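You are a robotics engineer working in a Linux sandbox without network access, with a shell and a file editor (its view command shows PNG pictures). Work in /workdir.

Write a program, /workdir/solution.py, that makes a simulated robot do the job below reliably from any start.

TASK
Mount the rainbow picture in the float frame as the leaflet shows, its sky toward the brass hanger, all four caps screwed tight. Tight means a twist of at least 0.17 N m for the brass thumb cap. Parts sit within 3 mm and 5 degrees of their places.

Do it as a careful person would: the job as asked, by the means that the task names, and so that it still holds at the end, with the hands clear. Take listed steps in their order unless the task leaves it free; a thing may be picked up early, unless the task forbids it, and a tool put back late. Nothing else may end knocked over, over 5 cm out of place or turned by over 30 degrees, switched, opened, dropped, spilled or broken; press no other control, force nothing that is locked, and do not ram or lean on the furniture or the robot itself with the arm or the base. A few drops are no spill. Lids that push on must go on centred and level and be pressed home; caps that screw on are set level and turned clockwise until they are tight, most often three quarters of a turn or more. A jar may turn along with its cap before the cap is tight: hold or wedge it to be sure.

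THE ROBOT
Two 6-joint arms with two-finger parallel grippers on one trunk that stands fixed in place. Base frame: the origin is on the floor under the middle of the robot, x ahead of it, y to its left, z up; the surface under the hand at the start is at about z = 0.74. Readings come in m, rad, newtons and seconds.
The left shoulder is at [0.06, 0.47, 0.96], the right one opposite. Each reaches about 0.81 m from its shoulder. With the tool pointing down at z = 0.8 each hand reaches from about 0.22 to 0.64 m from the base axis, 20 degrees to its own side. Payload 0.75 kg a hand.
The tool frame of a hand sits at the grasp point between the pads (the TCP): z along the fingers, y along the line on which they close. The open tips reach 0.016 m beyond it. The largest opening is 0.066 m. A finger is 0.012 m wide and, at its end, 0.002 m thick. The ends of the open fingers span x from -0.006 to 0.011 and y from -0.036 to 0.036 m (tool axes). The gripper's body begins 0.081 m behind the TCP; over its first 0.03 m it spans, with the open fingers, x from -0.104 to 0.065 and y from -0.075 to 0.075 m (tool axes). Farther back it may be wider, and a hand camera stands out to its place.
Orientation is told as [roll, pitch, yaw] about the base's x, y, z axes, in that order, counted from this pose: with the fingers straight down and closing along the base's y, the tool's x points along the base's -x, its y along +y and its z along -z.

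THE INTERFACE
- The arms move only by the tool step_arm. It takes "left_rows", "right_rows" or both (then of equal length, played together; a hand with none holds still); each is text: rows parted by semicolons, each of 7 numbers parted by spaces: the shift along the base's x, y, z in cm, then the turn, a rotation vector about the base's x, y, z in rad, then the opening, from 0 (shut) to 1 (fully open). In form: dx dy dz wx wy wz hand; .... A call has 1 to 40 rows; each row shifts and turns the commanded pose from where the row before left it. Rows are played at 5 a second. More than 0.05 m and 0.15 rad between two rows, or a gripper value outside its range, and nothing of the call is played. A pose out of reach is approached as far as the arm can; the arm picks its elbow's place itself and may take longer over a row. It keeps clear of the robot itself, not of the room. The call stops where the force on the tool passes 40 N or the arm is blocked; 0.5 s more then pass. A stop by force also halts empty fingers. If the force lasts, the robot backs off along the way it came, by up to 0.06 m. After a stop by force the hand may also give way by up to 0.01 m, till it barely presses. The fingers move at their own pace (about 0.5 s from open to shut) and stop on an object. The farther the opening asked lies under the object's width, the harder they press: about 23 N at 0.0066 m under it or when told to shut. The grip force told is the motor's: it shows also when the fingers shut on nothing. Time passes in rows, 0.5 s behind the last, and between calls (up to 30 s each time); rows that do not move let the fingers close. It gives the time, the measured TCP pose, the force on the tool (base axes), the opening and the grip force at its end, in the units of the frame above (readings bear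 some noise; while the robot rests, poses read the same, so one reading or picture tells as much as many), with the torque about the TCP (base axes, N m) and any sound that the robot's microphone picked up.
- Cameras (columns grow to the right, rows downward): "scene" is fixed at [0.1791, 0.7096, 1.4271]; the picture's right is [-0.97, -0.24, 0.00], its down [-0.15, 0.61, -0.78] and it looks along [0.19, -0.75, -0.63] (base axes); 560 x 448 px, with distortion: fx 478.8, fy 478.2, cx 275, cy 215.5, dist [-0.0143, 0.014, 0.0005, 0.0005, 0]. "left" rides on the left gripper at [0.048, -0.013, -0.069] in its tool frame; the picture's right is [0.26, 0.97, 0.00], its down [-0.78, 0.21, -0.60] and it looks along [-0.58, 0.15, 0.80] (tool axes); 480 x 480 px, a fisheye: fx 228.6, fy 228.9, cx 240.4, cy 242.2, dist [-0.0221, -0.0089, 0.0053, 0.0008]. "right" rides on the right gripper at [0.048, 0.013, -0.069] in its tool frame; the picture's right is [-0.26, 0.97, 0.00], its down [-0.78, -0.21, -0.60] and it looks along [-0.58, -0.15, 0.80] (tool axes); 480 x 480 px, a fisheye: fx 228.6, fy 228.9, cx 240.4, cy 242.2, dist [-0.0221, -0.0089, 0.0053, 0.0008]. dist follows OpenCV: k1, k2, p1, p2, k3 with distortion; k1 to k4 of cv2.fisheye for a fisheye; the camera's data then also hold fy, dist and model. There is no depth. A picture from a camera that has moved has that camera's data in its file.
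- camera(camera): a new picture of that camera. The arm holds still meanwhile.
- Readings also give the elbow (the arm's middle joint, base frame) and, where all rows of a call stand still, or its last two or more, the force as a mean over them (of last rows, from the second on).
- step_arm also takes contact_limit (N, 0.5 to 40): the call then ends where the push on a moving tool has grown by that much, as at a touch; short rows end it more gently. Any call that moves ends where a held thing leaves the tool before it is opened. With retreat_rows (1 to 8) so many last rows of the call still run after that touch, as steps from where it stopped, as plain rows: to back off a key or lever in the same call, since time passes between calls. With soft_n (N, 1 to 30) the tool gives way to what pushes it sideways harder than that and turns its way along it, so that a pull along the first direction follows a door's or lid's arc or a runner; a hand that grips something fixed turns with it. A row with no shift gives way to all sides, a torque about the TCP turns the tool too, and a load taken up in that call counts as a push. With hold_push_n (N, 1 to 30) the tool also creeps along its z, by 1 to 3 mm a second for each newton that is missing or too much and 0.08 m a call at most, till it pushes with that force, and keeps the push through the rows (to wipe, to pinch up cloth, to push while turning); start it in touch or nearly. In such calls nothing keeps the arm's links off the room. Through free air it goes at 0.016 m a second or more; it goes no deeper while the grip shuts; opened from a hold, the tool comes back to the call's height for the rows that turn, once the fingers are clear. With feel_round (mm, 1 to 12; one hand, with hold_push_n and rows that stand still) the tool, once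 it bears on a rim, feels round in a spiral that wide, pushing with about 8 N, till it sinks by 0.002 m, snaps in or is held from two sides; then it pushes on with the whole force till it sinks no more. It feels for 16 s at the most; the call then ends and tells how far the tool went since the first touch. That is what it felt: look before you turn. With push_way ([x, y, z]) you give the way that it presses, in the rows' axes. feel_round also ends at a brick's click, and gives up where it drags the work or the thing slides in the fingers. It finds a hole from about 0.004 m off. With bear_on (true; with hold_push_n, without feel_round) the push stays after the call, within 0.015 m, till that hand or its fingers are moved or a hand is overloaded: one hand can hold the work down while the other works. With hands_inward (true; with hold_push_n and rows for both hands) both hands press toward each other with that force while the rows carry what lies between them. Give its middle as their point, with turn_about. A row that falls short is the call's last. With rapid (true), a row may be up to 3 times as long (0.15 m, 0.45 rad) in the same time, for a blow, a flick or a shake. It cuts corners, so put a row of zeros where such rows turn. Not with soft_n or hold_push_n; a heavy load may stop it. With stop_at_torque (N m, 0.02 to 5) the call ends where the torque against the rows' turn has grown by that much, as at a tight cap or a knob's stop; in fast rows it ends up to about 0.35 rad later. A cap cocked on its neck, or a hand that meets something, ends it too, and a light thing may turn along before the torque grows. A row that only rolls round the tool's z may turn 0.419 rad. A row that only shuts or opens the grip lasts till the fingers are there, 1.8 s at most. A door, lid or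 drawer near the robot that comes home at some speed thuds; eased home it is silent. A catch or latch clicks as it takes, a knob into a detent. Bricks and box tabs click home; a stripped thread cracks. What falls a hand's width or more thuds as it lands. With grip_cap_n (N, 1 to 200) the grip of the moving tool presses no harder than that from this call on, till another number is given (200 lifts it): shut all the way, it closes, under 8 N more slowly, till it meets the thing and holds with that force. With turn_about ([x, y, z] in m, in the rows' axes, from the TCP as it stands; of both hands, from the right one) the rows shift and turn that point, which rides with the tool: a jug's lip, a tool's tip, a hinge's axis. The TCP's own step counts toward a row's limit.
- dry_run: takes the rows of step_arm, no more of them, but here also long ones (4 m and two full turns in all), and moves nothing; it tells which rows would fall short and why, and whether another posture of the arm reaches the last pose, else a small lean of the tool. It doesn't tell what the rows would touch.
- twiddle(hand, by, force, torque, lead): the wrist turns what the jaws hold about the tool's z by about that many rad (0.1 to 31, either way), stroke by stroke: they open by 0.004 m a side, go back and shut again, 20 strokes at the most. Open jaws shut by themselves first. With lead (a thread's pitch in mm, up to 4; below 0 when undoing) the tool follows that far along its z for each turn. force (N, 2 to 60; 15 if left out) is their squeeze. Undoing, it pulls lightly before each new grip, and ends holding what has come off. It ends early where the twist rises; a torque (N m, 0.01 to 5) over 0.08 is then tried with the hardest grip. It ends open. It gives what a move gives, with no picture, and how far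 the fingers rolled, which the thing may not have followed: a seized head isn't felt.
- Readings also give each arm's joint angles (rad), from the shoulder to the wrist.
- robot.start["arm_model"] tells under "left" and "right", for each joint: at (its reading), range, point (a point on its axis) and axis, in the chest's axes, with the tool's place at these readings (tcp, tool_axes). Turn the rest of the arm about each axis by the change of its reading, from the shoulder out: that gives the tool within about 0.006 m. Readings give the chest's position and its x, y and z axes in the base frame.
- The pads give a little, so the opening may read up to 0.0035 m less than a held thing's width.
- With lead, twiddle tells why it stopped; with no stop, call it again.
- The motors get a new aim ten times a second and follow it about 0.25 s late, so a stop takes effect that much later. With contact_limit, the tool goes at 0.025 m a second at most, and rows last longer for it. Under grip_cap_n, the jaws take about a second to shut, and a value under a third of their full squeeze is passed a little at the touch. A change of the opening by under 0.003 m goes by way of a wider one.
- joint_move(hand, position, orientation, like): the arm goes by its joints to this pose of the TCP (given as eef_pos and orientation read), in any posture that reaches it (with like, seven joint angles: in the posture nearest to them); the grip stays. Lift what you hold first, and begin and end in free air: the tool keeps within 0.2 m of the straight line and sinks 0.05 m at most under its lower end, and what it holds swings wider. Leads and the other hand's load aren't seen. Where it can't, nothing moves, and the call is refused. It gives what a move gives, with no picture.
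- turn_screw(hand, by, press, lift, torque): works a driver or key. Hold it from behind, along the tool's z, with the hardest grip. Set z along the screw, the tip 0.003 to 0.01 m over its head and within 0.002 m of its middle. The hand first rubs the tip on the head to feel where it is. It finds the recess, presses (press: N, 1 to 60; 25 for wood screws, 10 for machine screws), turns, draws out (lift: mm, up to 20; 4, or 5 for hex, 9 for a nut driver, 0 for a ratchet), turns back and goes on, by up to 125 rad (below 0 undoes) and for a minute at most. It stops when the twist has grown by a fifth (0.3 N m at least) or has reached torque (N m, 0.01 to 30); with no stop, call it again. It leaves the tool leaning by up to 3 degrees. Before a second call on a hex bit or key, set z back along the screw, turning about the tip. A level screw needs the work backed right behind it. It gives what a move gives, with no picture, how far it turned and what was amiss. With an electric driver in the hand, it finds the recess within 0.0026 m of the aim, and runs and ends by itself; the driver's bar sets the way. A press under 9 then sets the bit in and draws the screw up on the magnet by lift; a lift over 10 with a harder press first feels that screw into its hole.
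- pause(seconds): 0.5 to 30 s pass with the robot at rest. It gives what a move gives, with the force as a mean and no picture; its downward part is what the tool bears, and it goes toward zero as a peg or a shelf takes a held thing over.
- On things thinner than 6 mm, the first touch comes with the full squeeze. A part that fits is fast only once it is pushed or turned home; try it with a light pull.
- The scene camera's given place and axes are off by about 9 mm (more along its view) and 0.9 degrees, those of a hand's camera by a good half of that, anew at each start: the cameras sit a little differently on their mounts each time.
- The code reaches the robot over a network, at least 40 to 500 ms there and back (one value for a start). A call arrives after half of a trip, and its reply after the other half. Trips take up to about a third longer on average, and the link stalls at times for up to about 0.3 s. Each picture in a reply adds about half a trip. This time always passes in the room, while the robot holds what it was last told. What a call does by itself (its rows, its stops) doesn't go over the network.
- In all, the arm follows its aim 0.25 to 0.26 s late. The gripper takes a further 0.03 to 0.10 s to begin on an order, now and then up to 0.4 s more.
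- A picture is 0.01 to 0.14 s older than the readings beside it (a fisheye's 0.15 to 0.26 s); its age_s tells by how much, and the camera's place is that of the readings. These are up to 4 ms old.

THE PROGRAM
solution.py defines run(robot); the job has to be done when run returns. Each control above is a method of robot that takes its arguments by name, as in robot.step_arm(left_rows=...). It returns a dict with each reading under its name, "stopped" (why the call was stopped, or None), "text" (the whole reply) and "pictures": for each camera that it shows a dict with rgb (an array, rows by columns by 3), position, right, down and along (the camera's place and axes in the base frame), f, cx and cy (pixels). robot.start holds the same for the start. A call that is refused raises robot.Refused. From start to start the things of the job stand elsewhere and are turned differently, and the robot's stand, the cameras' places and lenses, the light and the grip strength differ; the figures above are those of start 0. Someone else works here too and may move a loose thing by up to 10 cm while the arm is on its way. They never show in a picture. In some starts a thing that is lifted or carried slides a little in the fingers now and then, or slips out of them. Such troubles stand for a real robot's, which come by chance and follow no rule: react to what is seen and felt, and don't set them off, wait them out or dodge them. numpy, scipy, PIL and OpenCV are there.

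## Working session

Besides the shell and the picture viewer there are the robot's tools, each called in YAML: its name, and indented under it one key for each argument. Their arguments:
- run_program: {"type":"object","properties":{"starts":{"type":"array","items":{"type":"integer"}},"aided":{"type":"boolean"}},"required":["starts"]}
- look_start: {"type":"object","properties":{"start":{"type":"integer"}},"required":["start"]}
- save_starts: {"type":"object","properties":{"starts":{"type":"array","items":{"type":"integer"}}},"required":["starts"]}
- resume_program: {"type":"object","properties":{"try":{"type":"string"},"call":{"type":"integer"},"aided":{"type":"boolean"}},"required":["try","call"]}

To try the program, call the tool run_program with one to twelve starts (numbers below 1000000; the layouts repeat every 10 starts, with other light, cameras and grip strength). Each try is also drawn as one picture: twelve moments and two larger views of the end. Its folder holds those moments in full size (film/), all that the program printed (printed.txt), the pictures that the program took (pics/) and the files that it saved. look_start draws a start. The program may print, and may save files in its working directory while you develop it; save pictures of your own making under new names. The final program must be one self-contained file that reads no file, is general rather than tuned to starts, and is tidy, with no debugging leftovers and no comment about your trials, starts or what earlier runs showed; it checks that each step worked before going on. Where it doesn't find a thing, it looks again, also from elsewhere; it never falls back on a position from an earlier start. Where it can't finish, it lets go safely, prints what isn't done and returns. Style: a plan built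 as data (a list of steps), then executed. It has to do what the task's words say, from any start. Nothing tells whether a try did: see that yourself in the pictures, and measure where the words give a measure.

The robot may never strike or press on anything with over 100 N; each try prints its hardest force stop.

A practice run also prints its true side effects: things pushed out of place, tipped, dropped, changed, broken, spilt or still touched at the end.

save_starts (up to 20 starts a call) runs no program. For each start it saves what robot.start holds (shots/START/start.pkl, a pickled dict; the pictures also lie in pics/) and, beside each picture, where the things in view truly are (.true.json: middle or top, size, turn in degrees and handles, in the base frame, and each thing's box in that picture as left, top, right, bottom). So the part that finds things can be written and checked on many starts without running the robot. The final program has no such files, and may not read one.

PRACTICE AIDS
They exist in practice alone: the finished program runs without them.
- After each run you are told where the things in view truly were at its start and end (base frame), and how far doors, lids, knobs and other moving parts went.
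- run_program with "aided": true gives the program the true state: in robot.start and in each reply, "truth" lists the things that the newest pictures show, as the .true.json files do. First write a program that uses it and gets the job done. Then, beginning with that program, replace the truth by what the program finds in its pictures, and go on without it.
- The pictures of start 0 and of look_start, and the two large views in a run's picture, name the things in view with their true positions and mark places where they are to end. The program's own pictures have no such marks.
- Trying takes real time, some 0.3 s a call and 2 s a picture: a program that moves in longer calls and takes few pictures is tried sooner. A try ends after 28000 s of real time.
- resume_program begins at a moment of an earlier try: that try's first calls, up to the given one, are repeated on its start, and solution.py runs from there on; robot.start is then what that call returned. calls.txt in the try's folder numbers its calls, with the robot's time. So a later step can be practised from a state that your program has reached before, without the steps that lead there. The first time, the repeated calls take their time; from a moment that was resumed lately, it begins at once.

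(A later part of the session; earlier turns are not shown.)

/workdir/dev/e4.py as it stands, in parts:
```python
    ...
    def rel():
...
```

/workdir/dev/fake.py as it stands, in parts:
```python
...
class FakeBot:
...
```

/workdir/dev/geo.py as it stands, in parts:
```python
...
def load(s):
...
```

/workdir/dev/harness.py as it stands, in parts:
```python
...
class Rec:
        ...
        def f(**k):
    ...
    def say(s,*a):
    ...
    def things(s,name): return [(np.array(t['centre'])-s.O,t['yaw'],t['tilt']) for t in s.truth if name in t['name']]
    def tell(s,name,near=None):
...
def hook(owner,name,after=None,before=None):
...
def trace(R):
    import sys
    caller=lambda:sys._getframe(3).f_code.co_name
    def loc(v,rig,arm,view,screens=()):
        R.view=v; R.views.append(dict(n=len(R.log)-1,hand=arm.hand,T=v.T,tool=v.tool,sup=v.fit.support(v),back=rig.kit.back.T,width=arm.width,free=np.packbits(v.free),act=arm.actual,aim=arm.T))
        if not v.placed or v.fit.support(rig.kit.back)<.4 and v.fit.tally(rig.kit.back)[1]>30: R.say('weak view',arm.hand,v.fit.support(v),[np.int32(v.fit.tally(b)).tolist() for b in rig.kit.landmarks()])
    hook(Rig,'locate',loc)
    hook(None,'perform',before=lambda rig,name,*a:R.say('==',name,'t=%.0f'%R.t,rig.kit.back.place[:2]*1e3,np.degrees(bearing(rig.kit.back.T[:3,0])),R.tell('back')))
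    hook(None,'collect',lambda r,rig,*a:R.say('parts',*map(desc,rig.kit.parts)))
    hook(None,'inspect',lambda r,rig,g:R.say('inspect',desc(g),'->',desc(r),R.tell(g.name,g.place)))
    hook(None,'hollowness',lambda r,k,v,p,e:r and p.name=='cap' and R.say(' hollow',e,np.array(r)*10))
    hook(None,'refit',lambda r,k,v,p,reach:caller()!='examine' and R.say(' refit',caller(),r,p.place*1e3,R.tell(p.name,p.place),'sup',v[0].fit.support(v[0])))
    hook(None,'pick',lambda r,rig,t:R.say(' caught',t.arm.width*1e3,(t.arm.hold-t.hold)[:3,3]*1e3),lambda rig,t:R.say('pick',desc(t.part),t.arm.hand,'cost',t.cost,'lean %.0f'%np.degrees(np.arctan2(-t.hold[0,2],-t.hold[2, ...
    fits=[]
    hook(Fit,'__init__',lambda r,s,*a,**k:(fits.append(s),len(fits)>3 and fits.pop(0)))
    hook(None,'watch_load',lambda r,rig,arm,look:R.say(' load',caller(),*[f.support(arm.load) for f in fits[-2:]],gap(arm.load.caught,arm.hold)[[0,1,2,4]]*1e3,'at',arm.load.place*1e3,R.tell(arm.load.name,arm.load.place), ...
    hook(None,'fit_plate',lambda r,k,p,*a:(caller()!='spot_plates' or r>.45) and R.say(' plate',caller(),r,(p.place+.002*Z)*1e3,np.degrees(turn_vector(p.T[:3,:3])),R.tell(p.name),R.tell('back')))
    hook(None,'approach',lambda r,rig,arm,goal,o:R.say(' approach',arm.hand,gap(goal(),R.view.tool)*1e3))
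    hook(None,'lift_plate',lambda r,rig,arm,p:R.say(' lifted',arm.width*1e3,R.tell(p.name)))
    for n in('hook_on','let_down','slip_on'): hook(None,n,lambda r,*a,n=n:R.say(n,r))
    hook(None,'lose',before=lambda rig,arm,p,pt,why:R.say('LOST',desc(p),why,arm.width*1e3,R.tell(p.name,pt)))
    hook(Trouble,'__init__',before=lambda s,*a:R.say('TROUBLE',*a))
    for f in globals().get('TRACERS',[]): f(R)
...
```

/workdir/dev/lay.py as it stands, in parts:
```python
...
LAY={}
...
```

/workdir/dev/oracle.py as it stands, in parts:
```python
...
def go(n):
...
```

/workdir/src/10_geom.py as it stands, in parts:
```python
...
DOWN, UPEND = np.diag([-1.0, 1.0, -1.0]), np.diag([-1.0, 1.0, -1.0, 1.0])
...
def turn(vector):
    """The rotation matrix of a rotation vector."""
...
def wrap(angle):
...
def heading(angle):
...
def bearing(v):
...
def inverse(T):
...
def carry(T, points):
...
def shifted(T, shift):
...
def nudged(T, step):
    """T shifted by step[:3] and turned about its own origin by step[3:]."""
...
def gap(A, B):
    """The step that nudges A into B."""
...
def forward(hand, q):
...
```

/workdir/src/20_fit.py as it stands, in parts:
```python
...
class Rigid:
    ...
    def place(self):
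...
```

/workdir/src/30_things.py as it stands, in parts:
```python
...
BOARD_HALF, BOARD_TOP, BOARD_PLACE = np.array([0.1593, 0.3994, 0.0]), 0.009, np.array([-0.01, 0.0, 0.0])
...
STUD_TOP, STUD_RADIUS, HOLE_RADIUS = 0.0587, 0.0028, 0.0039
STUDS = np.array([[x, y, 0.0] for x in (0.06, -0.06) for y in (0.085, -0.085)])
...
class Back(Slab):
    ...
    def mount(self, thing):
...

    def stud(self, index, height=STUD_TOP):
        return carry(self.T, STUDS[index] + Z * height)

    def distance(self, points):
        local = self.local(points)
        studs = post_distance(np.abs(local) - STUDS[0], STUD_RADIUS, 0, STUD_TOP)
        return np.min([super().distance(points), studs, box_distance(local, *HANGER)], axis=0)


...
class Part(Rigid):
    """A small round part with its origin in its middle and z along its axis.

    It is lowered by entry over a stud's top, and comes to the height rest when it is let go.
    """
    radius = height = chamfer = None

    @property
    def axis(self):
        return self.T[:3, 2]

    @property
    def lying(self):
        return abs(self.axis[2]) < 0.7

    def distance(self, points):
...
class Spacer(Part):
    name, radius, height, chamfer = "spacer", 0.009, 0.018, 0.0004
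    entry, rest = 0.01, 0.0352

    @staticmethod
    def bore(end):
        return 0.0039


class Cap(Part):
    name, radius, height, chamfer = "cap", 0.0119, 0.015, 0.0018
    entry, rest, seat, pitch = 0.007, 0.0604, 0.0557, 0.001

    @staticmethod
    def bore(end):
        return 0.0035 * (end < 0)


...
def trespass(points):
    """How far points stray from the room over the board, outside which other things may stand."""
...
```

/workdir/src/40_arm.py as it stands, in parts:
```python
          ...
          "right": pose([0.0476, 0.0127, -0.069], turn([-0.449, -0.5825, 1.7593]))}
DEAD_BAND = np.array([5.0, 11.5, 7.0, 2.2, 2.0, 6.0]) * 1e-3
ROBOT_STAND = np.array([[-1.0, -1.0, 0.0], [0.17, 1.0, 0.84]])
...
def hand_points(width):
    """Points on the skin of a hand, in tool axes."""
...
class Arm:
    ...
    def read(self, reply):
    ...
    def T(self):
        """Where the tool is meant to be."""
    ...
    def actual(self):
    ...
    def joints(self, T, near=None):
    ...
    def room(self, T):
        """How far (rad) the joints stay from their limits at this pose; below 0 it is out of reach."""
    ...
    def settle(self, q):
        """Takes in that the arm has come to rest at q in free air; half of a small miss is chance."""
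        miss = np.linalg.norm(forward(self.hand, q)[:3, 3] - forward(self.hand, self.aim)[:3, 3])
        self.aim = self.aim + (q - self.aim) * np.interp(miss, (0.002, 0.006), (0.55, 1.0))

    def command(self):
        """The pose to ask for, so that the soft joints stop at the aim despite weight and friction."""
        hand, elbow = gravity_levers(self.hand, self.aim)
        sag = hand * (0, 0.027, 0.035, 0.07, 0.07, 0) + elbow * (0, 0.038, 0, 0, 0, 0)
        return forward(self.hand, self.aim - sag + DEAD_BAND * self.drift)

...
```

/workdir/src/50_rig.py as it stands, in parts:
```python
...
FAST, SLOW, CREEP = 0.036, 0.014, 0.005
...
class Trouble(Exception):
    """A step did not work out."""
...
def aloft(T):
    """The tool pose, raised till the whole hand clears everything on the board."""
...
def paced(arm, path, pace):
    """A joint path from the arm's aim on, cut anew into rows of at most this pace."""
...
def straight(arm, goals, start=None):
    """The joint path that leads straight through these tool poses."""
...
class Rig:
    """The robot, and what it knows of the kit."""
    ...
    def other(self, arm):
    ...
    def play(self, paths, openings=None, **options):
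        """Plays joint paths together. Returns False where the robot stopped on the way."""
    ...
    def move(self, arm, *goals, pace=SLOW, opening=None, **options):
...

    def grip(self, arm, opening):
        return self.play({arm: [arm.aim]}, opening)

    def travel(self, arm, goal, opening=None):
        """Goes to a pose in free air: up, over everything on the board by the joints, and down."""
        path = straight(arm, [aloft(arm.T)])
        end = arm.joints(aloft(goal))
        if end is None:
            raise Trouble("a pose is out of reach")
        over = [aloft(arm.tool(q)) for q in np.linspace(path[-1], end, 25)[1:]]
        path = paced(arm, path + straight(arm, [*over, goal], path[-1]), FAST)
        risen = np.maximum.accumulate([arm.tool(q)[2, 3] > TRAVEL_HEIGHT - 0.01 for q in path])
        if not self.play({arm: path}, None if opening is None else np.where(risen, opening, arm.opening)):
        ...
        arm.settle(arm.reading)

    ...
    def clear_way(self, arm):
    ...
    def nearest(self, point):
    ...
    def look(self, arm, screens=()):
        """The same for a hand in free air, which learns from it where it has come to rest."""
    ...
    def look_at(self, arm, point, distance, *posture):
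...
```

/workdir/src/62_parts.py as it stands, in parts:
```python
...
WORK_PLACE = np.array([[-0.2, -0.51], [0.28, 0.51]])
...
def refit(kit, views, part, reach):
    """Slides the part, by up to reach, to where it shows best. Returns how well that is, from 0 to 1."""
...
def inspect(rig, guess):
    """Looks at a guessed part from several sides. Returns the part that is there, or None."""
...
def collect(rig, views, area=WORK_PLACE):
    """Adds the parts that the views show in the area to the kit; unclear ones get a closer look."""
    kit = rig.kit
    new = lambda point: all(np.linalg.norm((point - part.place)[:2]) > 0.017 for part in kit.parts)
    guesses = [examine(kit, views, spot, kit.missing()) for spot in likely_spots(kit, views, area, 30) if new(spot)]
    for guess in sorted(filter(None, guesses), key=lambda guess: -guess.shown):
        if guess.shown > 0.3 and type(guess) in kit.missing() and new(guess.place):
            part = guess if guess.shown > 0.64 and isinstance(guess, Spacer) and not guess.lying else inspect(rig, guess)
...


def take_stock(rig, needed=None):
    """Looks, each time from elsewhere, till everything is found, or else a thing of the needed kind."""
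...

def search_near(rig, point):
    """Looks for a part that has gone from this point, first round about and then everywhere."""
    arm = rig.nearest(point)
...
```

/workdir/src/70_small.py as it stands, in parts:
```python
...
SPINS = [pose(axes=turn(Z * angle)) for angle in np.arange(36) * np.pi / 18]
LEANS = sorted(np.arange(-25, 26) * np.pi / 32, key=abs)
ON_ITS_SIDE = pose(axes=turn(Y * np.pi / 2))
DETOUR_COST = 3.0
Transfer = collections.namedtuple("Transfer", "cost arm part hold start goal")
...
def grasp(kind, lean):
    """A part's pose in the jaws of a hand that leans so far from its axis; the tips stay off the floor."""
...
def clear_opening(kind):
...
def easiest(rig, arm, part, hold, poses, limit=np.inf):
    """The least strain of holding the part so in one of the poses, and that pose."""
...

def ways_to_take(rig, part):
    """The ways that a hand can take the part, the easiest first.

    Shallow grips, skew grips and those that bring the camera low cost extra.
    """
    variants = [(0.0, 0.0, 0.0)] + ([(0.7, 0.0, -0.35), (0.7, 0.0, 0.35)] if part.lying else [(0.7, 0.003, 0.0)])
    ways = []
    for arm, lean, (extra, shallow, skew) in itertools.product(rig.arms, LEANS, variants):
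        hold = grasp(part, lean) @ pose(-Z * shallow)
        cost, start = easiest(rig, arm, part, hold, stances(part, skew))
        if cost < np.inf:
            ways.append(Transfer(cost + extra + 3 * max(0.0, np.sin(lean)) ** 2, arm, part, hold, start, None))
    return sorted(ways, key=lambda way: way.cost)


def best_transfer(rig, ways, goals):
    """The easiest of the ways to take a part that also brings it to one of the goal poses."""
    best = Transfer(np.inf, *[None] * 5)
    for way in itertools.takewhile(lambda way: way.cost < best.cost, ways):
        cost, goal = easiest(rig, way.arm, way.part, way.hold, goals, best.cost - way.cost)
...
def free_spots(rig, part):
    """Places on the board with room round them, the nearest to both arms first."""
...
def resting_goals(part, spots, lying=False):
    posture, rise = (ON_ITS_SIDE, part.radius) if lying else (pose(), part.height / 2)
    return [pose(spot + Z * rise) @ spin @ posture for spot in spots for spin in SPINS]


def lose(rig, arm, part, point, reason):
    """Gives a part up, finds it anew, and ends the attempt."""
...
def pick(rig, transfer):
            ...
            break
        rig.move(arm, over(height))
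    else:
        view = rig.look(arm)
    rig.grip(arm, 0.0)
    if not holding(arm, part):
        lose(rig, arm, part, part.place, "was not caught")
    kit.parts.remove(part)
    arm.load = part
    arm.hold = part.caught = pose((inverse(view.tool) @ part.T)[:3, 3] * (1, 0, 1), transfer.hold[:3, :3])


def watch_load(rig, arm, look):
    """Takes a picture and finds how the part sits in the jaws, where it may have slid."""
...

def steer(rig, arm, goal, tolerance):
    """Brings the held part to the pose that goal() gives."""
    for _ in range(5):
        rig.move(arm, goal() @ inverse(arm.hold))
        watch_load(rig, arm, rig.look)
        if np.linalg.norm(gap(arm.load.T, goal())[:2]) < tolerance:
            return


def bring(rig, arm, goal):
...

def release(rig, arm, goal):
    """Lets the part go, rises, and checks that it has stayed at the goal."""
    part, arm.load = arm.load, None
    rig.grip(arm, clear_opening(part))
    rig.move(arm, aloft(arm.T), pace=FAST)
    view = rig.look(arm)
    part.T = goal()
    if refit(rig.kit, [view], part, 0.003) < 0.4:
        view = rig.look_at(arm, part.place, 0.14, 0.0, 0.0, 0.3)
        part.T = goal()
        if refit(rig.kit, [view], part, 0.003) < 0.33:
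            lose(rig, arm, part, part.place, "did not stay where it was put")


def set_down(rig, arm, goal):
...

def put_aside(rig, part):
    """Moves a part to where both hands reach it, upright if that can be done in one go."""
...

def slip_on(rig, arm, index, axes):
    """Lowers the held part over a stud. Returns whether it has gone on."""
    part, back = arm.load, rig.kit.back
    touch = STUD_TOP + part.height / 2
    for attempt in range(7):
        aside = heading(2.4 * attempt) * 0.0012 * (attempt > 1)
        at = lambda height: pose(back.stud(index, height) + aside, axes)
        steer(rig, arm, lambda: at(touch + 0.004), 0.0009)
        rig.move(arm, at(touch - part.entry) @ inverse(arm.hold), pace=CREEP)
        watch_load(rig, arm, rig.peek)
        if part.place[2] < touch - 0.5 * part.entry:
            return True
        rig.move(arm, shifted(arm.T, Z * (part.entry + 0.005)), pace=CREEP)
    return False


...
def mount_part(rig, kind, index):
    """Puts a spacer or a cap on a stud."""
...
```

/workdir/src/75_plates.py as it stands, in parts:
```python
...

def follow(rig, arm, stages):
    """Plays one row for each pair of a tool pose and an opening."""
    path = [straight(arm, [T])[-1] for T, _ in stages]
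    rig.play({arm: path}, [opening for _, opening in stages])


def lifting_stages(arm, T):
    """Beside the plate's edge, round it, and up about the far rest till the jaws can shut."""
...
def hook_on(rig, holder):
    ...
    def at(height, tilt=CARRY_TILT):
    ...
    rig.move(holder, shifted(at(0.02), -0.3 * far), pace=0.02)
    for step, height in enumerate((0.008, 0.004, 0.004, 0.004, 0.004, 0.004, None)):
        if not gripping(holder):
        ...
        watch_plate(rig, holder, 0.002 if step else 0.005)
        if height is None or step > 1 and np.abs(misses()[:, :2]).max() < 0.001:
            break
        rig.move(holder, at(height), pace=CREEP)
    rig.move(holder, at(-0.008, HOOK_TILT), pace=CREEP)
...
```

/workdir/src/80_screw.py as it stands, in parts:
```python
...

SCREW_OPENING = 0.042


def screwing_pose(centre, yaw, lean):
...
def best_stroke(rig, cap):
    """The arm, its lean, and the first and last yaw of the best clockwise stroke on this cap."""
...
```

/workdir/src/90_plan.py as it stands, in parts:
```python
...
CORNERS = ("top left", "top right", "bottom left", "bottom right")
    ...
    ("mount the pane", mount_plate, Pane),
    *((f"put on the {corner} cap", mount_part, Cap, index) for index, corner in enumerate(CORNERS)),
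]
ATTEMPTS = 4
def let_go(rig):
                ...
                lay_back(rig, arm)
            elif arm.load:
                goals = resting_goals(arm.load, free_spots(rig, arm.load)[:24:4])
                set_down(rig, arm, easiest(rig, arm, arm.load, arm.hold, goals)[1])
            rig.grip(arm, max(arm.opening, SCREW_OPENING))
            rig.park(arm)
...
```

View /workdir/runs/010_start40/film.png

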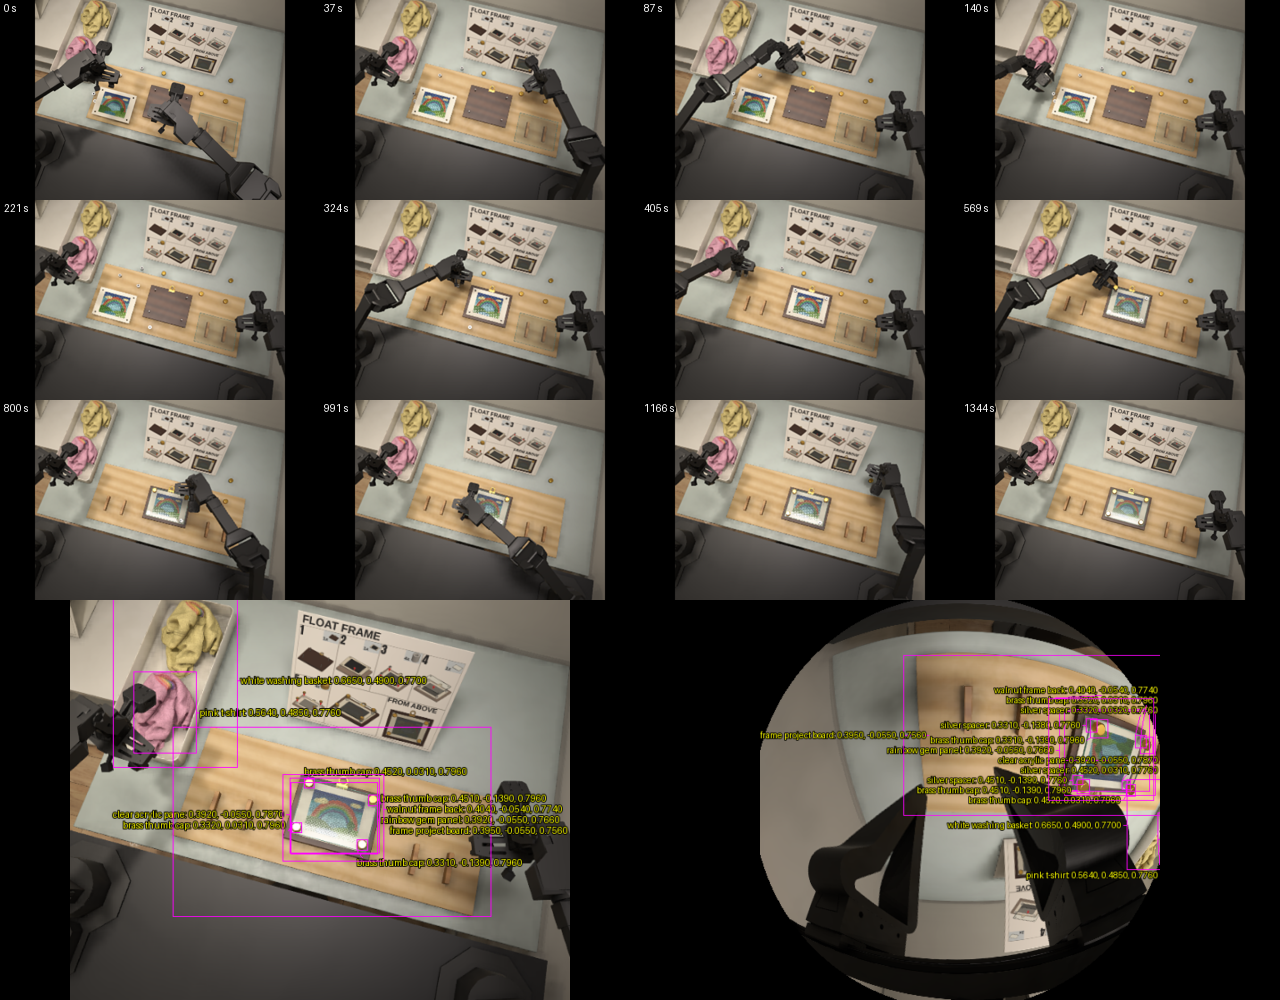

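```bash
cd /workdir && cat > dev/ed.py <<'EOF'
import glob
def sub(f, old, new, n=1):
    p=glob.glob('/workdir/src/'+f+'*')[0] if f[0].isdigit() else '/workdir/'+f
    s=open(p).read()
    assert s.count(old)==n, (f, s.count(old), old[:70])
    open(p,'w').write(s.replace(old,new))
def func(f, name, new):
    """replace top-level def name by new text"""
    import re
    p=glob.glob('/workdir/src/'+f+'*')[0]; s=open(p).read()
    m=re.search(r'^def '+name+r'\(.*?(?=\n\n\n|\n?\Z)', s, re.S|re.M); assert m,(f,name)
    open(p,'w').write(s[:m.start()]+new.strip('\n')+s[m.end():])
EOF
cat > /tmp/p1.py <<'EOF'
import sys; sys.path.insert(0,'/workdir/dev')
from ed import *
sub('40','DEAD_BAND = np.array([5.0, 11.5, 7.0, 2.2, 2.0, 6.0]) * 1e-3','DEAD_BAND, DEAD_BAND_PER_SAG = np.array([4.3, 3.5, 2.2, 0.6, 0.8, 4.0]) * 1e-3, 0.47')
sub('40','self.aim - sag + DEAD_BAND * self.drift)','self.aim - sag + (DEAD_BAND + DEAD_BAND_PER_SAG * np.abs(sag)) * self.drift)')
sub('40','''        miss = np.linalg.norm(forward(self.hand, q)[:3, 3] - forward(self.hand, self.aim)[:3, 3])
''','''        miss = np.linalg.norm(gap(forward(self.hand, q), forward(self.hand, self.aim)) * np.repeat((1.0, 0.08), 3))
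''')
sub('50','''    def grip(self, arm, opening):''','''    def follow(self, arm, stages):
        """Plays one row for each pair of a tool pose and an opening."""
        return self.play({arm: [straight(arm, [T])[-1] for T, _ in stages]}, [opening for _, opening in stages])

    def descend(self, arm, goal):
        """Goes to a pose nearby, always from above, so that the joints' friction acts alike each time."""
        over = shifted(goal, Z * 0.008)
        last = [straight(arm, [shifted(goal, Z * height)])[-1] for height in (0.004, 0.0012, 0.0)]
        return self.play({arm: np.vstack([paced(arm, straight(arm, [over]), SLOW), last])})

    def grip(self, arm, opening):''')
sub('50','''        path = straight(arm, [aloft(arm.T)])
        end =''','''        if arm.load and opening is not None:
            raise Trouble(f"the {arm.hand} hand is not free")
        path = straight(arm, [aloft(arm.T)])
        end =''')
sub('75','''def follow(rig, arm, stages):
    """Plays one row for each pair of a tool pose and an opening."""
    path = [straight(arm, [T])[-1] for T, _ in stages]
    rig.play({arm: path}, [opening for _, opening in stages])


''','')
sub('75','follow(rig, ','rig.follow(',4)
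func('75','approach','''
def close_in(rig, arm, goal):
    """Corrects an empty hand's pose, by its own pictures, till it is the one that goal() gives."""
    for _ in range(4):
        if np.linalg.norm(gap(rig.look(arm).tool, goal())[:3]) < 0.002:
            break
        rig.descend(arm, goal())


def approach(rig, arm, goal, opening):
    """Takes an empty hand down to the pose that goal() gives."""
    rig.travel(arm, shifted(goal(), Z * 0.06), opening)
    for height in (0.025, 0.0):
        rig.look(arm)
        rig.descend(arm, shifted(goal(), Z * height))
    close_in(rig, arm, goal)
''')
sub('75','''enumerate((0.008, 0.004, 0.004, 0.004, 0.004, 0.004, None))''','''enumerate((0.008, 0.005, 0.005, 0.005, 0.005, None))''')
sub('75','''np.abs(misses()[:, :2]).max() < 0.001:''','''np.abs(misses()[:, :2]).max() < 0.0012:''')
sub('75','rig.move(holder, at(height), pace=CREEP)','rig.descend(holder, at(height))')

sub('30','''    It is lowered by entry over a stud's top, and comes to the height rest when it is let go.
    """
    radius = height = chamfer = None
''','''    It is lowered by entry over a stud's top, and comes to the height rest when it is let go.
    When it lies on its side, its axis rises by the angle rake.
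    """
    radius = height = chamfer = None
''')
sub('30','    entry, rest = 0.01, 0.0352\n','    entry, rest, rake = 0.01, 0.0352, 0.0\n')
sub('30','    entry, rest, seat, pitch = 0.007, 0.0604, 0.0557, 0.001\n','''    entry, rest, rake = 0.007, 0.0604, 0.087
    seat, thread, turned = 0.0557, 8 * np.pi, 0.0
''')
sub('30','''    def stud(self, index, height=STUD_TOP):
        return carry(self.T, STUDS[index] + Z * height)
''','''    def stud(self, index, height=STUD_TOP):
        return carry(self.T, STUDS[index] + Z * height)

    def on_stud(self, kind, index):
        """The part of this kind that is on the stud, or None."""
        return next((thing for thing, T in self.mounted.items()
                     if isinstance(thing, kind) and np.linalg.norm((T[:3, 3] - STUDS[index])[:2]) < thing.radius), None)
''')

sub('70','''ON_ITS_SIDE = pose(axes=turn(Y * np.pi / 2))
''','''ON_ITS_SIDE, CROSSWISE = (pose(axes=turn(axis * np.pi / 2)) for axis in (Y, X))
''')
func('70','stances','''
def stances(part, skew, seating):
    """The part's poses in which level jaws may close on it; they may turn a lying one by skew."""
    if part.lying:
        posture = pose(axes=turn(Z * np.pi / 2)) @ seating if seating is CROSSWISE else nudged(ON_ITS_SIDE, np.r_[0, 0, 0, -Y * part.rake])
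        poses = [pose(part.place, turn(Z * (bearing(part.axis) + skew))) @ posture @ spin for spin in SPINS[::18]]
    else:
        poses = [pose(part.place, np.eye(3) if part.axis[2] > 0 else DOWN) @ spin for spin in SPINS]
    return poses + [T @ UPEND for T in poses if isinstance(part, Spacer)]
''')
func('70','ways_to_take','''
def ways_to_take(rig, part):
    """The ways that a hand can take the part, the easiest first.

    Shallow grips, skew grips, grips on the end faces and those that bring the camera low cost extra.
    """
    if part.lying:
        variants = [(2 * abs(skew) + 0.5 * (seating is CROSSWISE), skew, seating)
                    for seating in (pose(), CROSSWISE) for skew in (0.0, -0.35, 0.35)]
    else:
        variants = [(0.0, 0.0, pose()), (0.7, 0.0, pose(-Z * 0.003))]
    ways = []
    for arm, lean, (extra, skew, seating) in itertools.product(rig.arms, LEANS, variants):
        hold = grasp(part, lean) @ seating
        cost, start = easiest(rig, arm, part, hold, stances(part, skew, seating))
        if cost < np.inf:
            ways.append(Transfer(cost + extra + 3 * max(0.0, np.sin(lean)) ** 2, arm, part, hold, start, None))
    return sorted(ways, key=lambda way: way.cost)
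''')
EOF
python3 /tmp/p1.py; cat dev/oracle.py; cat dev/lay.py | head -30; cd dev; python3 lay.py
```

```text
# dry run of the whole plan with perception replaced by an oracle
from fake import *
import lib
G=lib.__dict__
from lay import LAY
def go(n):
    O,things=LAY[n]; bot=FakeBot(n)
    def ff(rig):
        for a in rig.arms: a.base=pose(-O); a.mount_known=True
        for k,p in zip((Panel,Pane),REST_PLACES): q=k(pose(p)); rig.kit.known[k]=q; rig.kit.plates.append(q)
        print(' survey views',len(survey(rig)),len(survey(rig)))
        for nm,c,y,ti,_ in things:
            k=Spacer if 'spacer' in nm else Cap if 'cap' in nm else None
            if k:
                c=c.copy(); c[2]=rig.kit.floor(c)+(k.radius if ti>45 else k.height/2); rig.kit.parts.append(k(pose(c,turn(Z*np.radians(y+90*FLIP))@turn(Y*np.pi/2) if ti>45 else None)))
    def loc(s,arm,v,screens=()): v.placed=True; v.tool=v.T@inverse(arm.mount()); return v
    def pk(rig,t):
        f=lambda T:(np.degrees(np.arccos(-(T@inverse(t.hold))[2,2].round(6))).round().item(),round(float(t.arm.room(T@inverse(t.hold))),2))
        print('  ',t.part.name,np.int32(t.part.place[:2]*1e3),'L'*int(t.part.lying),t.arm.hand,'cost %.2f'%t.cost,'lean %.0f'%np.degrees(np.arctan2(-t.hold[0,2],-t.hold[2,2])),f(t.start),f(t.goal),np.int32(t.goal[:3,3]*1e3)); pick0(rig,t)
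    def fp(kit,plate,views,guesses,doubt): plate.T=guesses[0]; return 1
    def wl(rig,arm,look): arm.load.T=look(arm).tool@arm.hold
    Rig.locate=loc; G.update(refit=lambda*a:1,holding=lambda*a:True,gripping=lambda*a:True,pick=pk,fit_plate=fp,watch_load=wl)
    PLAN[0]=('ff',ff); t=time.time(); print('layout',n); run(bot); print(' sim',round(bot.r['time']),'cpu',round(time.time()-t),flush=True)
pick0=pick; FLIP=1
for n in sys.argv[1:]:
    FLIP=-1 if n[0]=='-' else 1; go(abs(int(n)))
from lib import *
LAY={}
for s in range(10):
    T={}
    for ss in (s,s+10):
      for f in glob.glob(f'../shots/{ss}/pics/*.true.json'):
        for t in json.load(open(f))['things']:
            if not any(k[0]==t['name'] and np.abs(np.subtract(k[1],t['centre'])).max()<.004 for k in T): T[t['name'],tuple(t['centre'])]=t
    O=np.array([k[1] for k in T if 'board' in k[0]][0])*(1,1,0)+(.01,0,.74)
    LAY[s]=(O,[(t['name'],np.array(t['centre'])-O,t.get('yaw'),t.get('tilt'),t.get('size')) for t in T.values()])
    if __name__=='__main__':
        print(s,O[:2]*1e3)
        for n in ('spacer','cap','leaflet','basket'):
            print('   ',n,[(*(c[:2]*1e3).round().astype(int).tolist(),*([y,ti] if ti or n in('leaflet','basket') else [])) for nm,c,y,ti,_ in LAY[s][1] if n in nm])
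        print('   ',{nm for nm,*_ in LAY[s][1]}-{'silver spacer','brass thumb cap','float frame leaflet','frame project board','walnut frame back','clear acrylic pane','rainbow gem panel'})
0 [405. -55.]
    spacer [(-40, 398), (173, 193), (-76, 378), (97, 295)]
    cap [(233, -304), (177, 67), (113, -159), (105, -294)]
    leaflet [(335, -5, -90.0, 0)]
    basket []
    set()
1 [ 455. -105.]
    spacer [(76, 384), (-161, 237), (-14, 144), (128, 213)]
    cap [(-160, 37), (164, -114), (77, -165), (37, -267)]
    leaflet []
    basket []
    set()
2 [405. -55.]
    spacer [(168, 238), (-133, 139), (20, 285), (-143, -50)]
    cap [(138, -206), (122, -415, -178.0, 85), (-141, -124), (24, -434)]
    leaflet [(328, 87, -81.0, 0)]
    basket []
    {'pink t-shirt'}
3 [ 455. -155.]
    spacer [(-140, 136), (171, 228), (-131, 53), (-167, 227)]
    cap [(47, -155), (163, -119), (46, -213), (1, -145)]
    leaflet []
    basket []
    set()
4 [ 505. -105.]
    spacer [(170, 322, -79.0, 90), (131, 206), (186, -64, -89.0, 90), (-156, 298)]
    cap [(111, -277), (-143, -25), (25, -331), (109, -330)]
    leaflet []
    basket []
    set()
5 [455. -55.]
    spacer [(129, 422, -179.0, 90), (189, 237), (148, 360), (-68, 385)]
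    cap [(-163, -198), (60, -327), (-9, -392), (57, -146)]
    leaflet []
    basket []
    {'pink t-shirt'}
6 [405. -55.]
    spacer [(-129, 98), (171, 381, -93.0, 90), (171, 250, -87.0, 90), (32, 184)]
    cap [(-132, -23), (-96, -150), (144, -210), (59, -257)]
    leaflet [(321, -112, -83.0, 0)]
    basket []
    {'pink t-shirt'}
7 [405. -55.]
    spacer [(119, 393), (113, 264), (165, 312), (33, 343)]
    cap [(81, -144), (34, -273), (52, -395), (133, -260)]
    leaflet [(313, 26, -99.0, 0)]
    basket []
    set()
8 [505. -55.]
    spacer [(31, 370), (89, 158), (-37, 421, 0.0, 90), (-150, 47)]
    cap [(27, -144), (42, -219), (33, -290), (166, -94)]
    leaflet []
    basket []
    {'pink t-shirt'}
9 [405. -55.]
    spacer [(141, 185), (83, 250), (174, 339, 92.0, 90), (-12, 157)]
    cap [(-128, -82), (-141, -12), (-119, -129), (-26, -390)]
    leaflet [(321, -62, -95.0, 0)]
    basket []
    {'pink t-shirt'}
```

```bash
cd /workdir && cat > /tmp/p2.py <<'EOF'
import sys; sys.path.insert(0,'/workdir/dev')
from ed import *
sub('70','''ON_ITS_SIDE, CROSSWISE = (pose(axes=turn(axis * np.pi / 2)) for axis in (Y, X))
''','')
func('70','stances','''
def on_its_side(kind):
    return pose(axes=turn(Y * (np.pi / 2 - kind.rake)))


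def stances(part, skew):
    """The part's poses with a level y axis; the jaws may turn a lying one by skew as they close."""
    if part.lying:
        poses = [pose(part.place, turn(Z * (bearing(part.axis) + skew))) @ on_its_side(part) @ spin for spin in SPINS[::18]]
    else:
        poses = [pose(part.place, np.eye(3) if part.axis[2] > 0 else DOWN) @ spin for spin in SPINS]
    return poses + [T @ UPEND for T in poses if isinstance(part, Spacer)]
''')
func('70','ways_to_take','''
def ways_to_take(rig, part):
    """The ways that a hand can take the part, the easiest first.

    Shallow grips, skew grips, grips on the end faces and those that bring the camera low cost extra.
    """
    if part.lying:
        variants = [(2 * abs(skew) + 0.5 * abs(across), skew, pose(axes=turn(X * across * np.pi / 2)))
                    for across in (0, 1, -1) for skew in (0.0, -0.35, 0.35)]
    else:
        variants = [(0.0, 0.0, pose()), (0.7, 0.0, pose(-Z * 0.003 * np.sign(part.axis[2])))]
    ways = []
    for arm, (extra, skew, seating) in itertools.product(rig.arms, variants):
        poses = stances(part, skew)
        for lean in LEANS:
            hold = grasp(part, lean) @ seating
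            cost, start = easiest(rig, arm, part, hold, poses)
            if cost < np.inf:
                ways.append(Transfer(cost + extra + 3 * max(0.0, np.sin(lean)) ** 2, arm, part, hold, start, None))
    return sorted(ways, key=lambda way: way.cost)
''')
sub('70','LEANS = sorted(np.arange(-25, 26) * np.pi / 32, key=abs)','LEANS = np.arange(-32, 32) * np.pi / 32')
sub('70','(ON_ITS_SIDE, part.radius)','(on_its_side(part), part.radius)')
func('70','holding','''
def holding(arm, part, hold):
    span = part.height if abs(hold[1, 2]) > 0.7 else 2 * part.radius
    return abs(arm.width + 0.001 - span) < 0.003
''')
sub('70','''    if not holding(arm, part):
        lose(rig, arm, part, part.place, "was not caught")
    kit.parts.remove(part)
    arm.load = part
''','''    if not holding(arm, part, transfer.hold):
        lose(rig, arm, part, part.place, "was not caught")
    kit.parts.remove(part)
    arm.load, part.laid = part, over(0.0) @ transfer.hold
''')
sub('70','''    if not holding(arm, part):
        lose(rig, arm, part, arm.T''','''    if not holding(arm, part, arm.hold):
        lose(rig, arm, part, arm.T''')
sub('70','        rig.move(arm, over(height))\n','        rig.descend(arm, over(height))\n')
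func('70','steer','''
def steer(rig, arm, goal, tolerance):
    """Brings the held part to the pose that goal() gives."""
    for _ in range(3):
        rig.descend(arm, goal() @ inverse(arm.hold))
        watch_load(rig, arm, rig.look)
        if np.linalg.norm(gap(arm.load.T, goal())[:2]) < tolerance:
            return
''')
sub('70','''    search_near(rig, point)
''','''    search_near(rig, part, point)
''')
func('70','release','''
def release(rig, arm, goal):
    """Lets the part go, rises, and checks that it has stayed at the pose that goal() gives."""
    part, arm.load = arm.load, None
    rig.grip(arm, clear_opening(part))
    rig.move(arm, aloft(arm.T), pace=FAST)
    view = rig.look(arm)
    part.T = goal()
    if refit(rig.kit, [view], part, 0.003) < 0.5 and not shows_at(rig, arm, part, goal):
        lose(rig, arm, part, part.place, "did not stay where it was put")
''')
sub('70','''def put_aside(rig, part):''','''def put_down(rig, arm):
    """Frees the hand of a small part, at worst where it was taken from, and has a new look at it."""
    part = arm.load
    goals = [part.laid, *resting_goals(part, free_spots(rig, part)[::8])]
    set_down(rig, arm, easiest(rig, arm, part, arm.hold, goals)[1])
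    rig.kit.parts.remove(part)
    rig.kit.parts.append(inspect(rig, part) or part)


def put_aside(rig, part):''')
func('70','slip_on','''
def slip_on(rig, arm, index, axes):
    """Lowers the held part over a stud. Returns whether it has gone on."""
    part, back = arm.load, rig.kit.back
    touch = STUD_TOP + part.height / 2
    for attempt in range(10):
        aside = heading(2.4 * attempt) * 0.0012 * (attempt > 2)
        at = lambda height: pose(back.stud(index, touch + height) + aside, axes)
        steer(rig, arm, lambda: at(0.005), 0.0012)
        rig.move(arm, at(-part.entry) @ inverse(arm.hold), pace=CREEP)
        watch_load(rig, arm, rig.peek)
        if part.place[2] < touch - 0.5 * part.entry:
            return True
    return False
''')
sub('70','''    kit = rig.kit
    take_stock(rig, kind)
    transfer = choose''','''    kit = rig.kit
    if kit.back.on_stud(kind, index):
        return
    take_stock(rig, kind)
    transfer = choose''')
func('62','search_near','''
def shows_at(rig, arm, part, goal):
    """Whether two close pictures show the part at the pose that goal() gives."""
    views = [rig.look_at(arm, goal()[:3, 3], 0.14, twist, 0.0, 0.3) for twist in (-0.7, 0.7)]
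    part.T = goal()
    return refit(rig.kit, views, part, 0.003) > 0.42


def search_near(rig, part, point):
    """Looks for a part that has gone from this point: on a stud close by, round about, and then everywhere."""
    arm, back = rig.nearest(point), rig.kit.back
    rig.clear_way(arm)
    for index in range(len(STUDS)):
        seat = lambda: pose(back.stud(index, part.rest))
        close = np.linalg.norm((back.stud(index) - point)[:2]) < 0.015
        if close and not back.on_stud(type(part), index) and shows_at(rig, arm, part, seat):
            return back.mount(part)
    point = np.r_[np.clip(point[:2], *WORK_PLACE * 0.8), BOARD_TOP]
    views = [rig.look_at(arm, point, 0.24, twist) for twist in (-1.3, 0.0, 1.3)]
    collect(rig, views, np.clip(point[:2] + [[-0.15], [0.15]], *WORK_PLACE))
    take_stock(rig)
''')
sub('80','SCREW_OPENING = 0.042\n','SCREW_OPENING, TIGHT_TWIST = 0.042, 0.2\n')
func('80','cap_on','''
def swing(rig, arm, lean, yaws, centres, **options):
    """Turns the hand about a cap from one yaw to the other. Returns the yaw reached, and whether that is all the way."""
    path = [screwing_pose(centre, yaw, lean) for centre, yaw in zip(np.linspace(*centres, 16), np.linspace(*yaws, 16))]
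    if rig.move(arm, *path[1:], pace=FAST, **options):
        return yaws[1], True
    middle = np.mean(yaws)
    return middle + wrap(bearing(arm.actual[:3, 1]) - np.pi / 2 - middle), False


def screw_cap(rig, index):
    """Puts a cap on a stud and turns it clockwise, stroke by stroke, till it has twice stood the twist."""
    mount_part(rig, Cap, index)
    back = rig.kit.back
    cap, home = back.on_stud(Cap, index), back.stud(index)
    arm, lean, first, last = best_stroke(rig, cap)
    centre = lambda more=0.0: back.stud(index, np.interp(cap.turned + more, (0, cap.thread), (cap.rest, cap.seat)))
    start = lambda: screwing_pose(centre(), first, lean)
    rig.clear_way(arm)
    approach(rig, arm, start, SCREW_OPENING)
    stalls = 0
    for _ in range(60):
        rig.grip(arm, 0.0)
        if not holding(arm, cap, pose()):
            del back.mounted[cap]
            lose(rig, arm, cap, cap.place, "came off its stud")
        end = centre(first - last) + np.clip(home - back.stud(index), -0.0015, 0.0015)
        yaw, free = swing(rig, arm, lean, (first, last), (centre(), end), stop_at_torque=TIGHT_TWIST)
        cap.turned += first - yaw
        stalls = 0 if free or cap.turned < cap.thread else stalls + 1
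        rig.grip(arm, SCREW_OPENING)
        back.play = 0.003
        if not free:
            arm.settle(arm.reading)
        if stalls == 2 or cap.turned > 1.6 * cap.thread:
            break
        swing(rig, arm, lean, (yaw, first), (end + Z * 0.004, end))
        close_in(rig, arm, start)
    rig.move(arm, aloft(arm.T))
    if stalls < 2:
        cap.turned = cap.thread
        print("A cap is screwed down, but the fingers slip on it before the full twist is felt.")
''')
sub('90','''    *((f"put on the {corner} cap", mount_part, Cap, index) for index, corner in enumerate(CORNERS)),
''','''    *((f"screw on the {corner} cap", screw_cap, index) for index, corner in enumerate(CORNERS)),
''')
sub('90','''            elif arm.load:
                goals = resting_goals(arm.load, free_spots(rig, arm.load)[:24:4])
                set_down(rig, arm, easiest(rig, arm, arm.load, arm.hold, goals)[1])
''','''            elif arm.load:
                put_down(rig, arm)
''')
sub('dev/harness.py','''    hook(Trouble,''','''    def rel(arm):
        c=R.things('cap')
        return R.tell('cap',arm.actual[:3,3]) if c else ''
    hook(None,'swing',lambda r,rig,arm,lean,yaws,c,**o:o and R.say(' turn',arm.hand[0],lean,yaws[0]-yaws[1],yaws[0]-r[0],r[1],'M',arm.torque*100,'w',arm.width*1e3,R.last[arm.hand+'_grasp_force'],rel(arm),rig.kit.back.place[:2]*1e3))
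    hook(None,'close_in',lambda r,rig,arm,goal:R.say(' close',arm.hand[0],gap(goal(),R.view.tool)[:3]*1e3))
    hook(Trouble,''')
sub('dev/harness.py','''    hook(None,'approach',lambda r,rig,arm,goal,o:R.say(' approach',arm.hand,gap(goal(),R.view.tool)*1e3))
''','')
EOF
python3 /tmp/p2.py; cat dev/lib.py | head -30; cat dev/ds.py; cd dev; (OMP_NUM_THREADS=1 python3 oracle.py 4 > /tmp/o4.txt 2>&1 &) ; OMP_NUM_THREADS=1 python3 oracle.py 2; sleep 20; cat /tmp/o4.txt
```

```text
import glob,pickle,json,sys,time
for _f in sorted(glob.glob('/workdir/src/[0-9]*.py')): exec(compile(open(_f).read(),_f,'exec'))
from mos import mos
np.set_printoptions(suppress=True,linewidth=200,precision=2)
def readT(rep,h): return pose(rep[h+'_eef_pos'],Rotation.from_euler('xyz',rep[h+'_orientation']).as_matrix()@DOWN)
def overlay(v,bodies,solids=(),S=1,mask=False):
    im=v.rgb.astype(np.uint8).copy()
    if mask: im[~v.free]=im[~v.free]//2+np.array([0,0,40],np.uint8)
    if S!=1: im=cv2.resize(im,None,fx=S,fy=S,interpolation=cv2.INTER_CUBIC)
    for b in bodies:
        for p in visible_marks(v,b,solids)[2]: cv2.circle(im,tuple(np.rint((p+.5)*S-.5).astype(int)),1,(255,0,255),-1)
    return im
def crop(im,c,r):
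    x,y=np.clip(np.rint(c).astype(int),0,im.shape[0]-1); return cv2.copyMakeBorder(im,r,r,r,r,0)[y:y+2*r,x:x+2*r]
from lib import *
def dataset(d):
    P=pickle.load(open(d+'/log.pkl','rb')); L=P['log']; O=[np.array(t['centre'])*(1,1,0)+(.01,0,.74) for t in L[0][2]['truth'] if 'board' in t['name']][0]
    kit=Kit(); kit.plates=[Panel(pose(REST_PLACES[0])),Pane(pose(REST_PLACES[1]))]; V=[]; truth={}
    for i,h,T,free in P['extra']:
        v=View(L[i][2]['pictures'][h]); v.T=T; v.free=free; v.hand=h; v.slack=slack(.002,.005); Fit([v],kit.landmarks(),kit.screens(),(5,3)); v.slack=slack(); V.append(v)
    for n,k,r in L:
        for t in r.get('truth') or []:
            c=np.array(t['centre'])-O
            if ('spacer' in t['name'] or 'cap' in t['name']) and all(np.linalg.norm(c-k)>.005 for k in truth): truth[tuple(c)]=(t['name'].split()[-1],t['yaw'],t['tilt'])
    S=[v for h in HANDS for v in [w for w in V if w.hand==h][:5]]
    return kit,S,[v for v in V if v not in S],truth
DIRS=sorted(glob.glob('/workdir/runs/009_*'))
layout 2
 survey views 12 12
   spacer [167 238]  left cost 0.09 lean -11 (11.0, 0.21) (11.0, 0.24) [60 85 57]
   spacer [-133  139]  right cost 0.08 lean -11 (11.0, 0.24) (11.0, 0.29) [ 60 -85  57]
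   spacer [ 19 285]  left cost 0.00 lean -0 (0.0, 0.59) (0.0, 0.42) [-60  85  57]
   spacer [-143  -49]  right cost 0.00 lean -0 (0.0, 0.55) (0.0, 0.67) [-60 -85  57]
   cap [ 122 -415] L right cost 3.61 lean -51 (34.0, 0.38) (51.0, 0.18) [60 85 59]
A cap is screwed down, but the fingers slip on it before the full twist is felt.
   cap [ 138 -206]  right cost 0.00 lean -0 (0.0, 0.34) (0.0, 0.42) [ 60 -85  59]
A cap is screwed down, but the fingers slip on it before the full twist is felt.
   cap [  23 -434]  right cost 0.89 lean -11 (11.0, 0.45) (11.0, 0.23) [-60  85  59]
A cap is screwed down, but the fingers slip on it before the full twist is felt.
   cap [-141 -124]  right cost 0.00 lean -0 (0.0, 0.42) (0.0, 0.68) [-60 -85  59]
A cap is screwed down, but the fingers slip on it before the full twist is felt.
The picture is mounted.
 sim 1352 cpu 129
layout 4
 survey views 12 12
   spacer [170 322] L left cost 2.01 lean -51 (39.0, 0.12) (51.0, 0.16) [60 85 57]
   spacer [185 -64] L right cost 3.33 lean -56 (34.0, 0.03) (56.0, 0.27) [ 60 -85  57]
   spacer [131 206]  left cost 1.00 lean -34 (34.0, 0.12) (34.0, 0.26) [-60  85  57]
   spacer [-156  298]  right cost 1.77 lean -45 (45.0, 0.04) (45.0, 0.26) [-60 -85  57]
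   cap [ 110 -277]  right cost 0.70 lean -28 (28.0, 0.27) (28.0, 0.15) [60 85 59]
A cap is screwed down, but the fingers slip on it before the full twist is felt.
   cap [-143  -25]  right cost 0.03 lean -6 (6.0, 0.51) (6.0, 0.22) [ 60 -85  59]
A cap is screwed down, but the fingers slip on it before the full twist is felt.
   cap [  25 -331]  right cost 0.02 lean -6 (6.0, 0.44) (6.0, 0.22) [-60  85  59]
A cap is screwed down, but the fingers slip on it before the full twist is felt.
   cap [ 108 -330]  right cost 0.00 lean -0 (0.0, 0.23) (0.0, 0.57) [-60 -85  59]
A cap is screwed down, but the fingers slip on it before the full twist is felt.
The picture is mounted.
 sim 1570 cpu 71
```

```bash
cd /workdir/dev && cat > w4.py <<'EOF'
from fake import *
from lay import LAY
O,things=LAY[4]; rig=Rig(FakeBot(4))
for a in rig.arms: a.base=pose(-O)
for yaw in (1,91):
  p=Spacer(pose((.186,-.064,.009),turn(Z*np.radians(yaw))@turn(Y*np.pi/2))); rig.kit.parts=[p]
  t=time.time(); W=ways_to_take(rig,p); print(len(W),time.time()-t)
  for w in W[:6]:
    T=w.start@inverse(w.hold); print(w.arm.hand,'%.2f'%w.cost,'cross',round(w.hold[1,2]),'tilt',np.degrees(np.arccos(-T[2,2])).round(),w.arm.joints(T),'room %.2f'%w.arm.room(T),'tresp',trespass(carry(T,hand_points(.032))).max().round(3))
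EOF
OMP_NUM_THREADS=1 python3 w4.py; grep -n "parts\|inspect" ../runs/010_start44/out.txt | cut -c1-260 | head -20
```

```text
2 0.1468207836151123
right 2.36 cross 0 tilt 34.0 [ 0.46  1.16  0.74 -0.08  0.66  0.14] room 0.03 tresp 0.01
right 4.44 cross 0 tilt 34.0 [ 0.46  1.16  0.74 -0.08  0.66  0.14] room 0.03 tresp 0.01
4 0.18854737281799316
right 2.86 cross -1 tilt 34.0 [ 0.46  1.16  0.74 -0.08  0.66  0.14] room 0.03 tresp 0.01
right 2.86 cross 1 tilt 34.0 [ 0.46  1.16  0.74 -0.08  0.66  0.14] room 0.03 tresp 0.01
right 4.94 cross 1 tilt 34.0 [ 0.46  1.16  0.74 -0.08  0.66  0.14] room 0.03 tresp 0.01
right 4.94 cross -1 tilt 34.0 [ 0.46  1.16  0.74 -0.08  0.66  0.14] room 0.03 tresp 0.01
4:0  == find the parts t=0 [0.5 -0.4] -0.03 T(0 0 34 y-90 t0)
6:32  inspect cap(109 -331 16)0.74 -> cap(109 -331 16)0.71 T(109 -330 16 y-131 t0)
8:38  inspect cap(-143 -26 16)0.73 -> cap(-144 -25 16)0.74 T(-143 -25 16 y175 t0)
10:44  inspect cap(111 -278 16)0.73 -> cap(111 -277 16)0.73 T(111 -277 16 y-53 t0)
12:50  inspect cap(25 -331 16)0.71 -> cap(25 -331 16)0.69 T(25 -331 16 y124 t0)
13:57  inspect spacerL8(170 321 9)0.68 -> spacerL10(170 321 9)0.63 T(170 321 8 y-79 t90)
14:64  inspect spacerL90(-113 -162 18)0.37 -> None T(186 -64 8 y-89 t90)
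15:71  inspect spacerL0(-135 177 46)0.34 -> None T(-156 298 18 y-8 t0)
16:71  parts spacer(-156 297 18)0.78 spacer(131 205 18)0.75 cap(109 -331 16)0.71 cap(-144 -25 16)0.74 cap(111 -277 16)0.73 cap(25 -331 16)0.69 spacerL10(170 321 9)0.63
17:102  inspect spacerL73(232 -140 9)0.37 -> None T(186 -64 8 y-89 t90)
18:102  parts spacer(-156 297 18)0.78 spacer(131 205 18)0.75 cap(109 -331 16)0.71 cap(-144 -25 16)0.74 cap(111 -277 16)0.73 cap(25 -331 16)0.69 spacerL10(170 321 9)0.63
19:135  inspect spacerL-1(-136 178 46)0.34 -> None T(-156 298 18 y-8 t0)
20:135  parts spacer(-156 297 18)0.78 spacer(131 205 18)0.75 cap(109 -331 16)0.71 cap(-144 -25 16)0.74 cap(111 -277 16)0.73 cap(25 -331 16)0.69 spacerL10(170 321 9)0.63
21:166  inspect spacerL2(186 -64 9)0.57 -> spacerL1(185 -64 9)0.61 T(186 -64 8 y-89 t90)
22:166  parts spacer(-156 297 18)0.78 spacer(131 205 18)0.75 cap(109 -331 16)0.71 cap(-144 -25 16)0.74 cap(111 -277 16)0.73 cap(25 -331 16)0.69 spacerL10(170 321 9)0.63 spacerL1(185 -64 9)0.61
```

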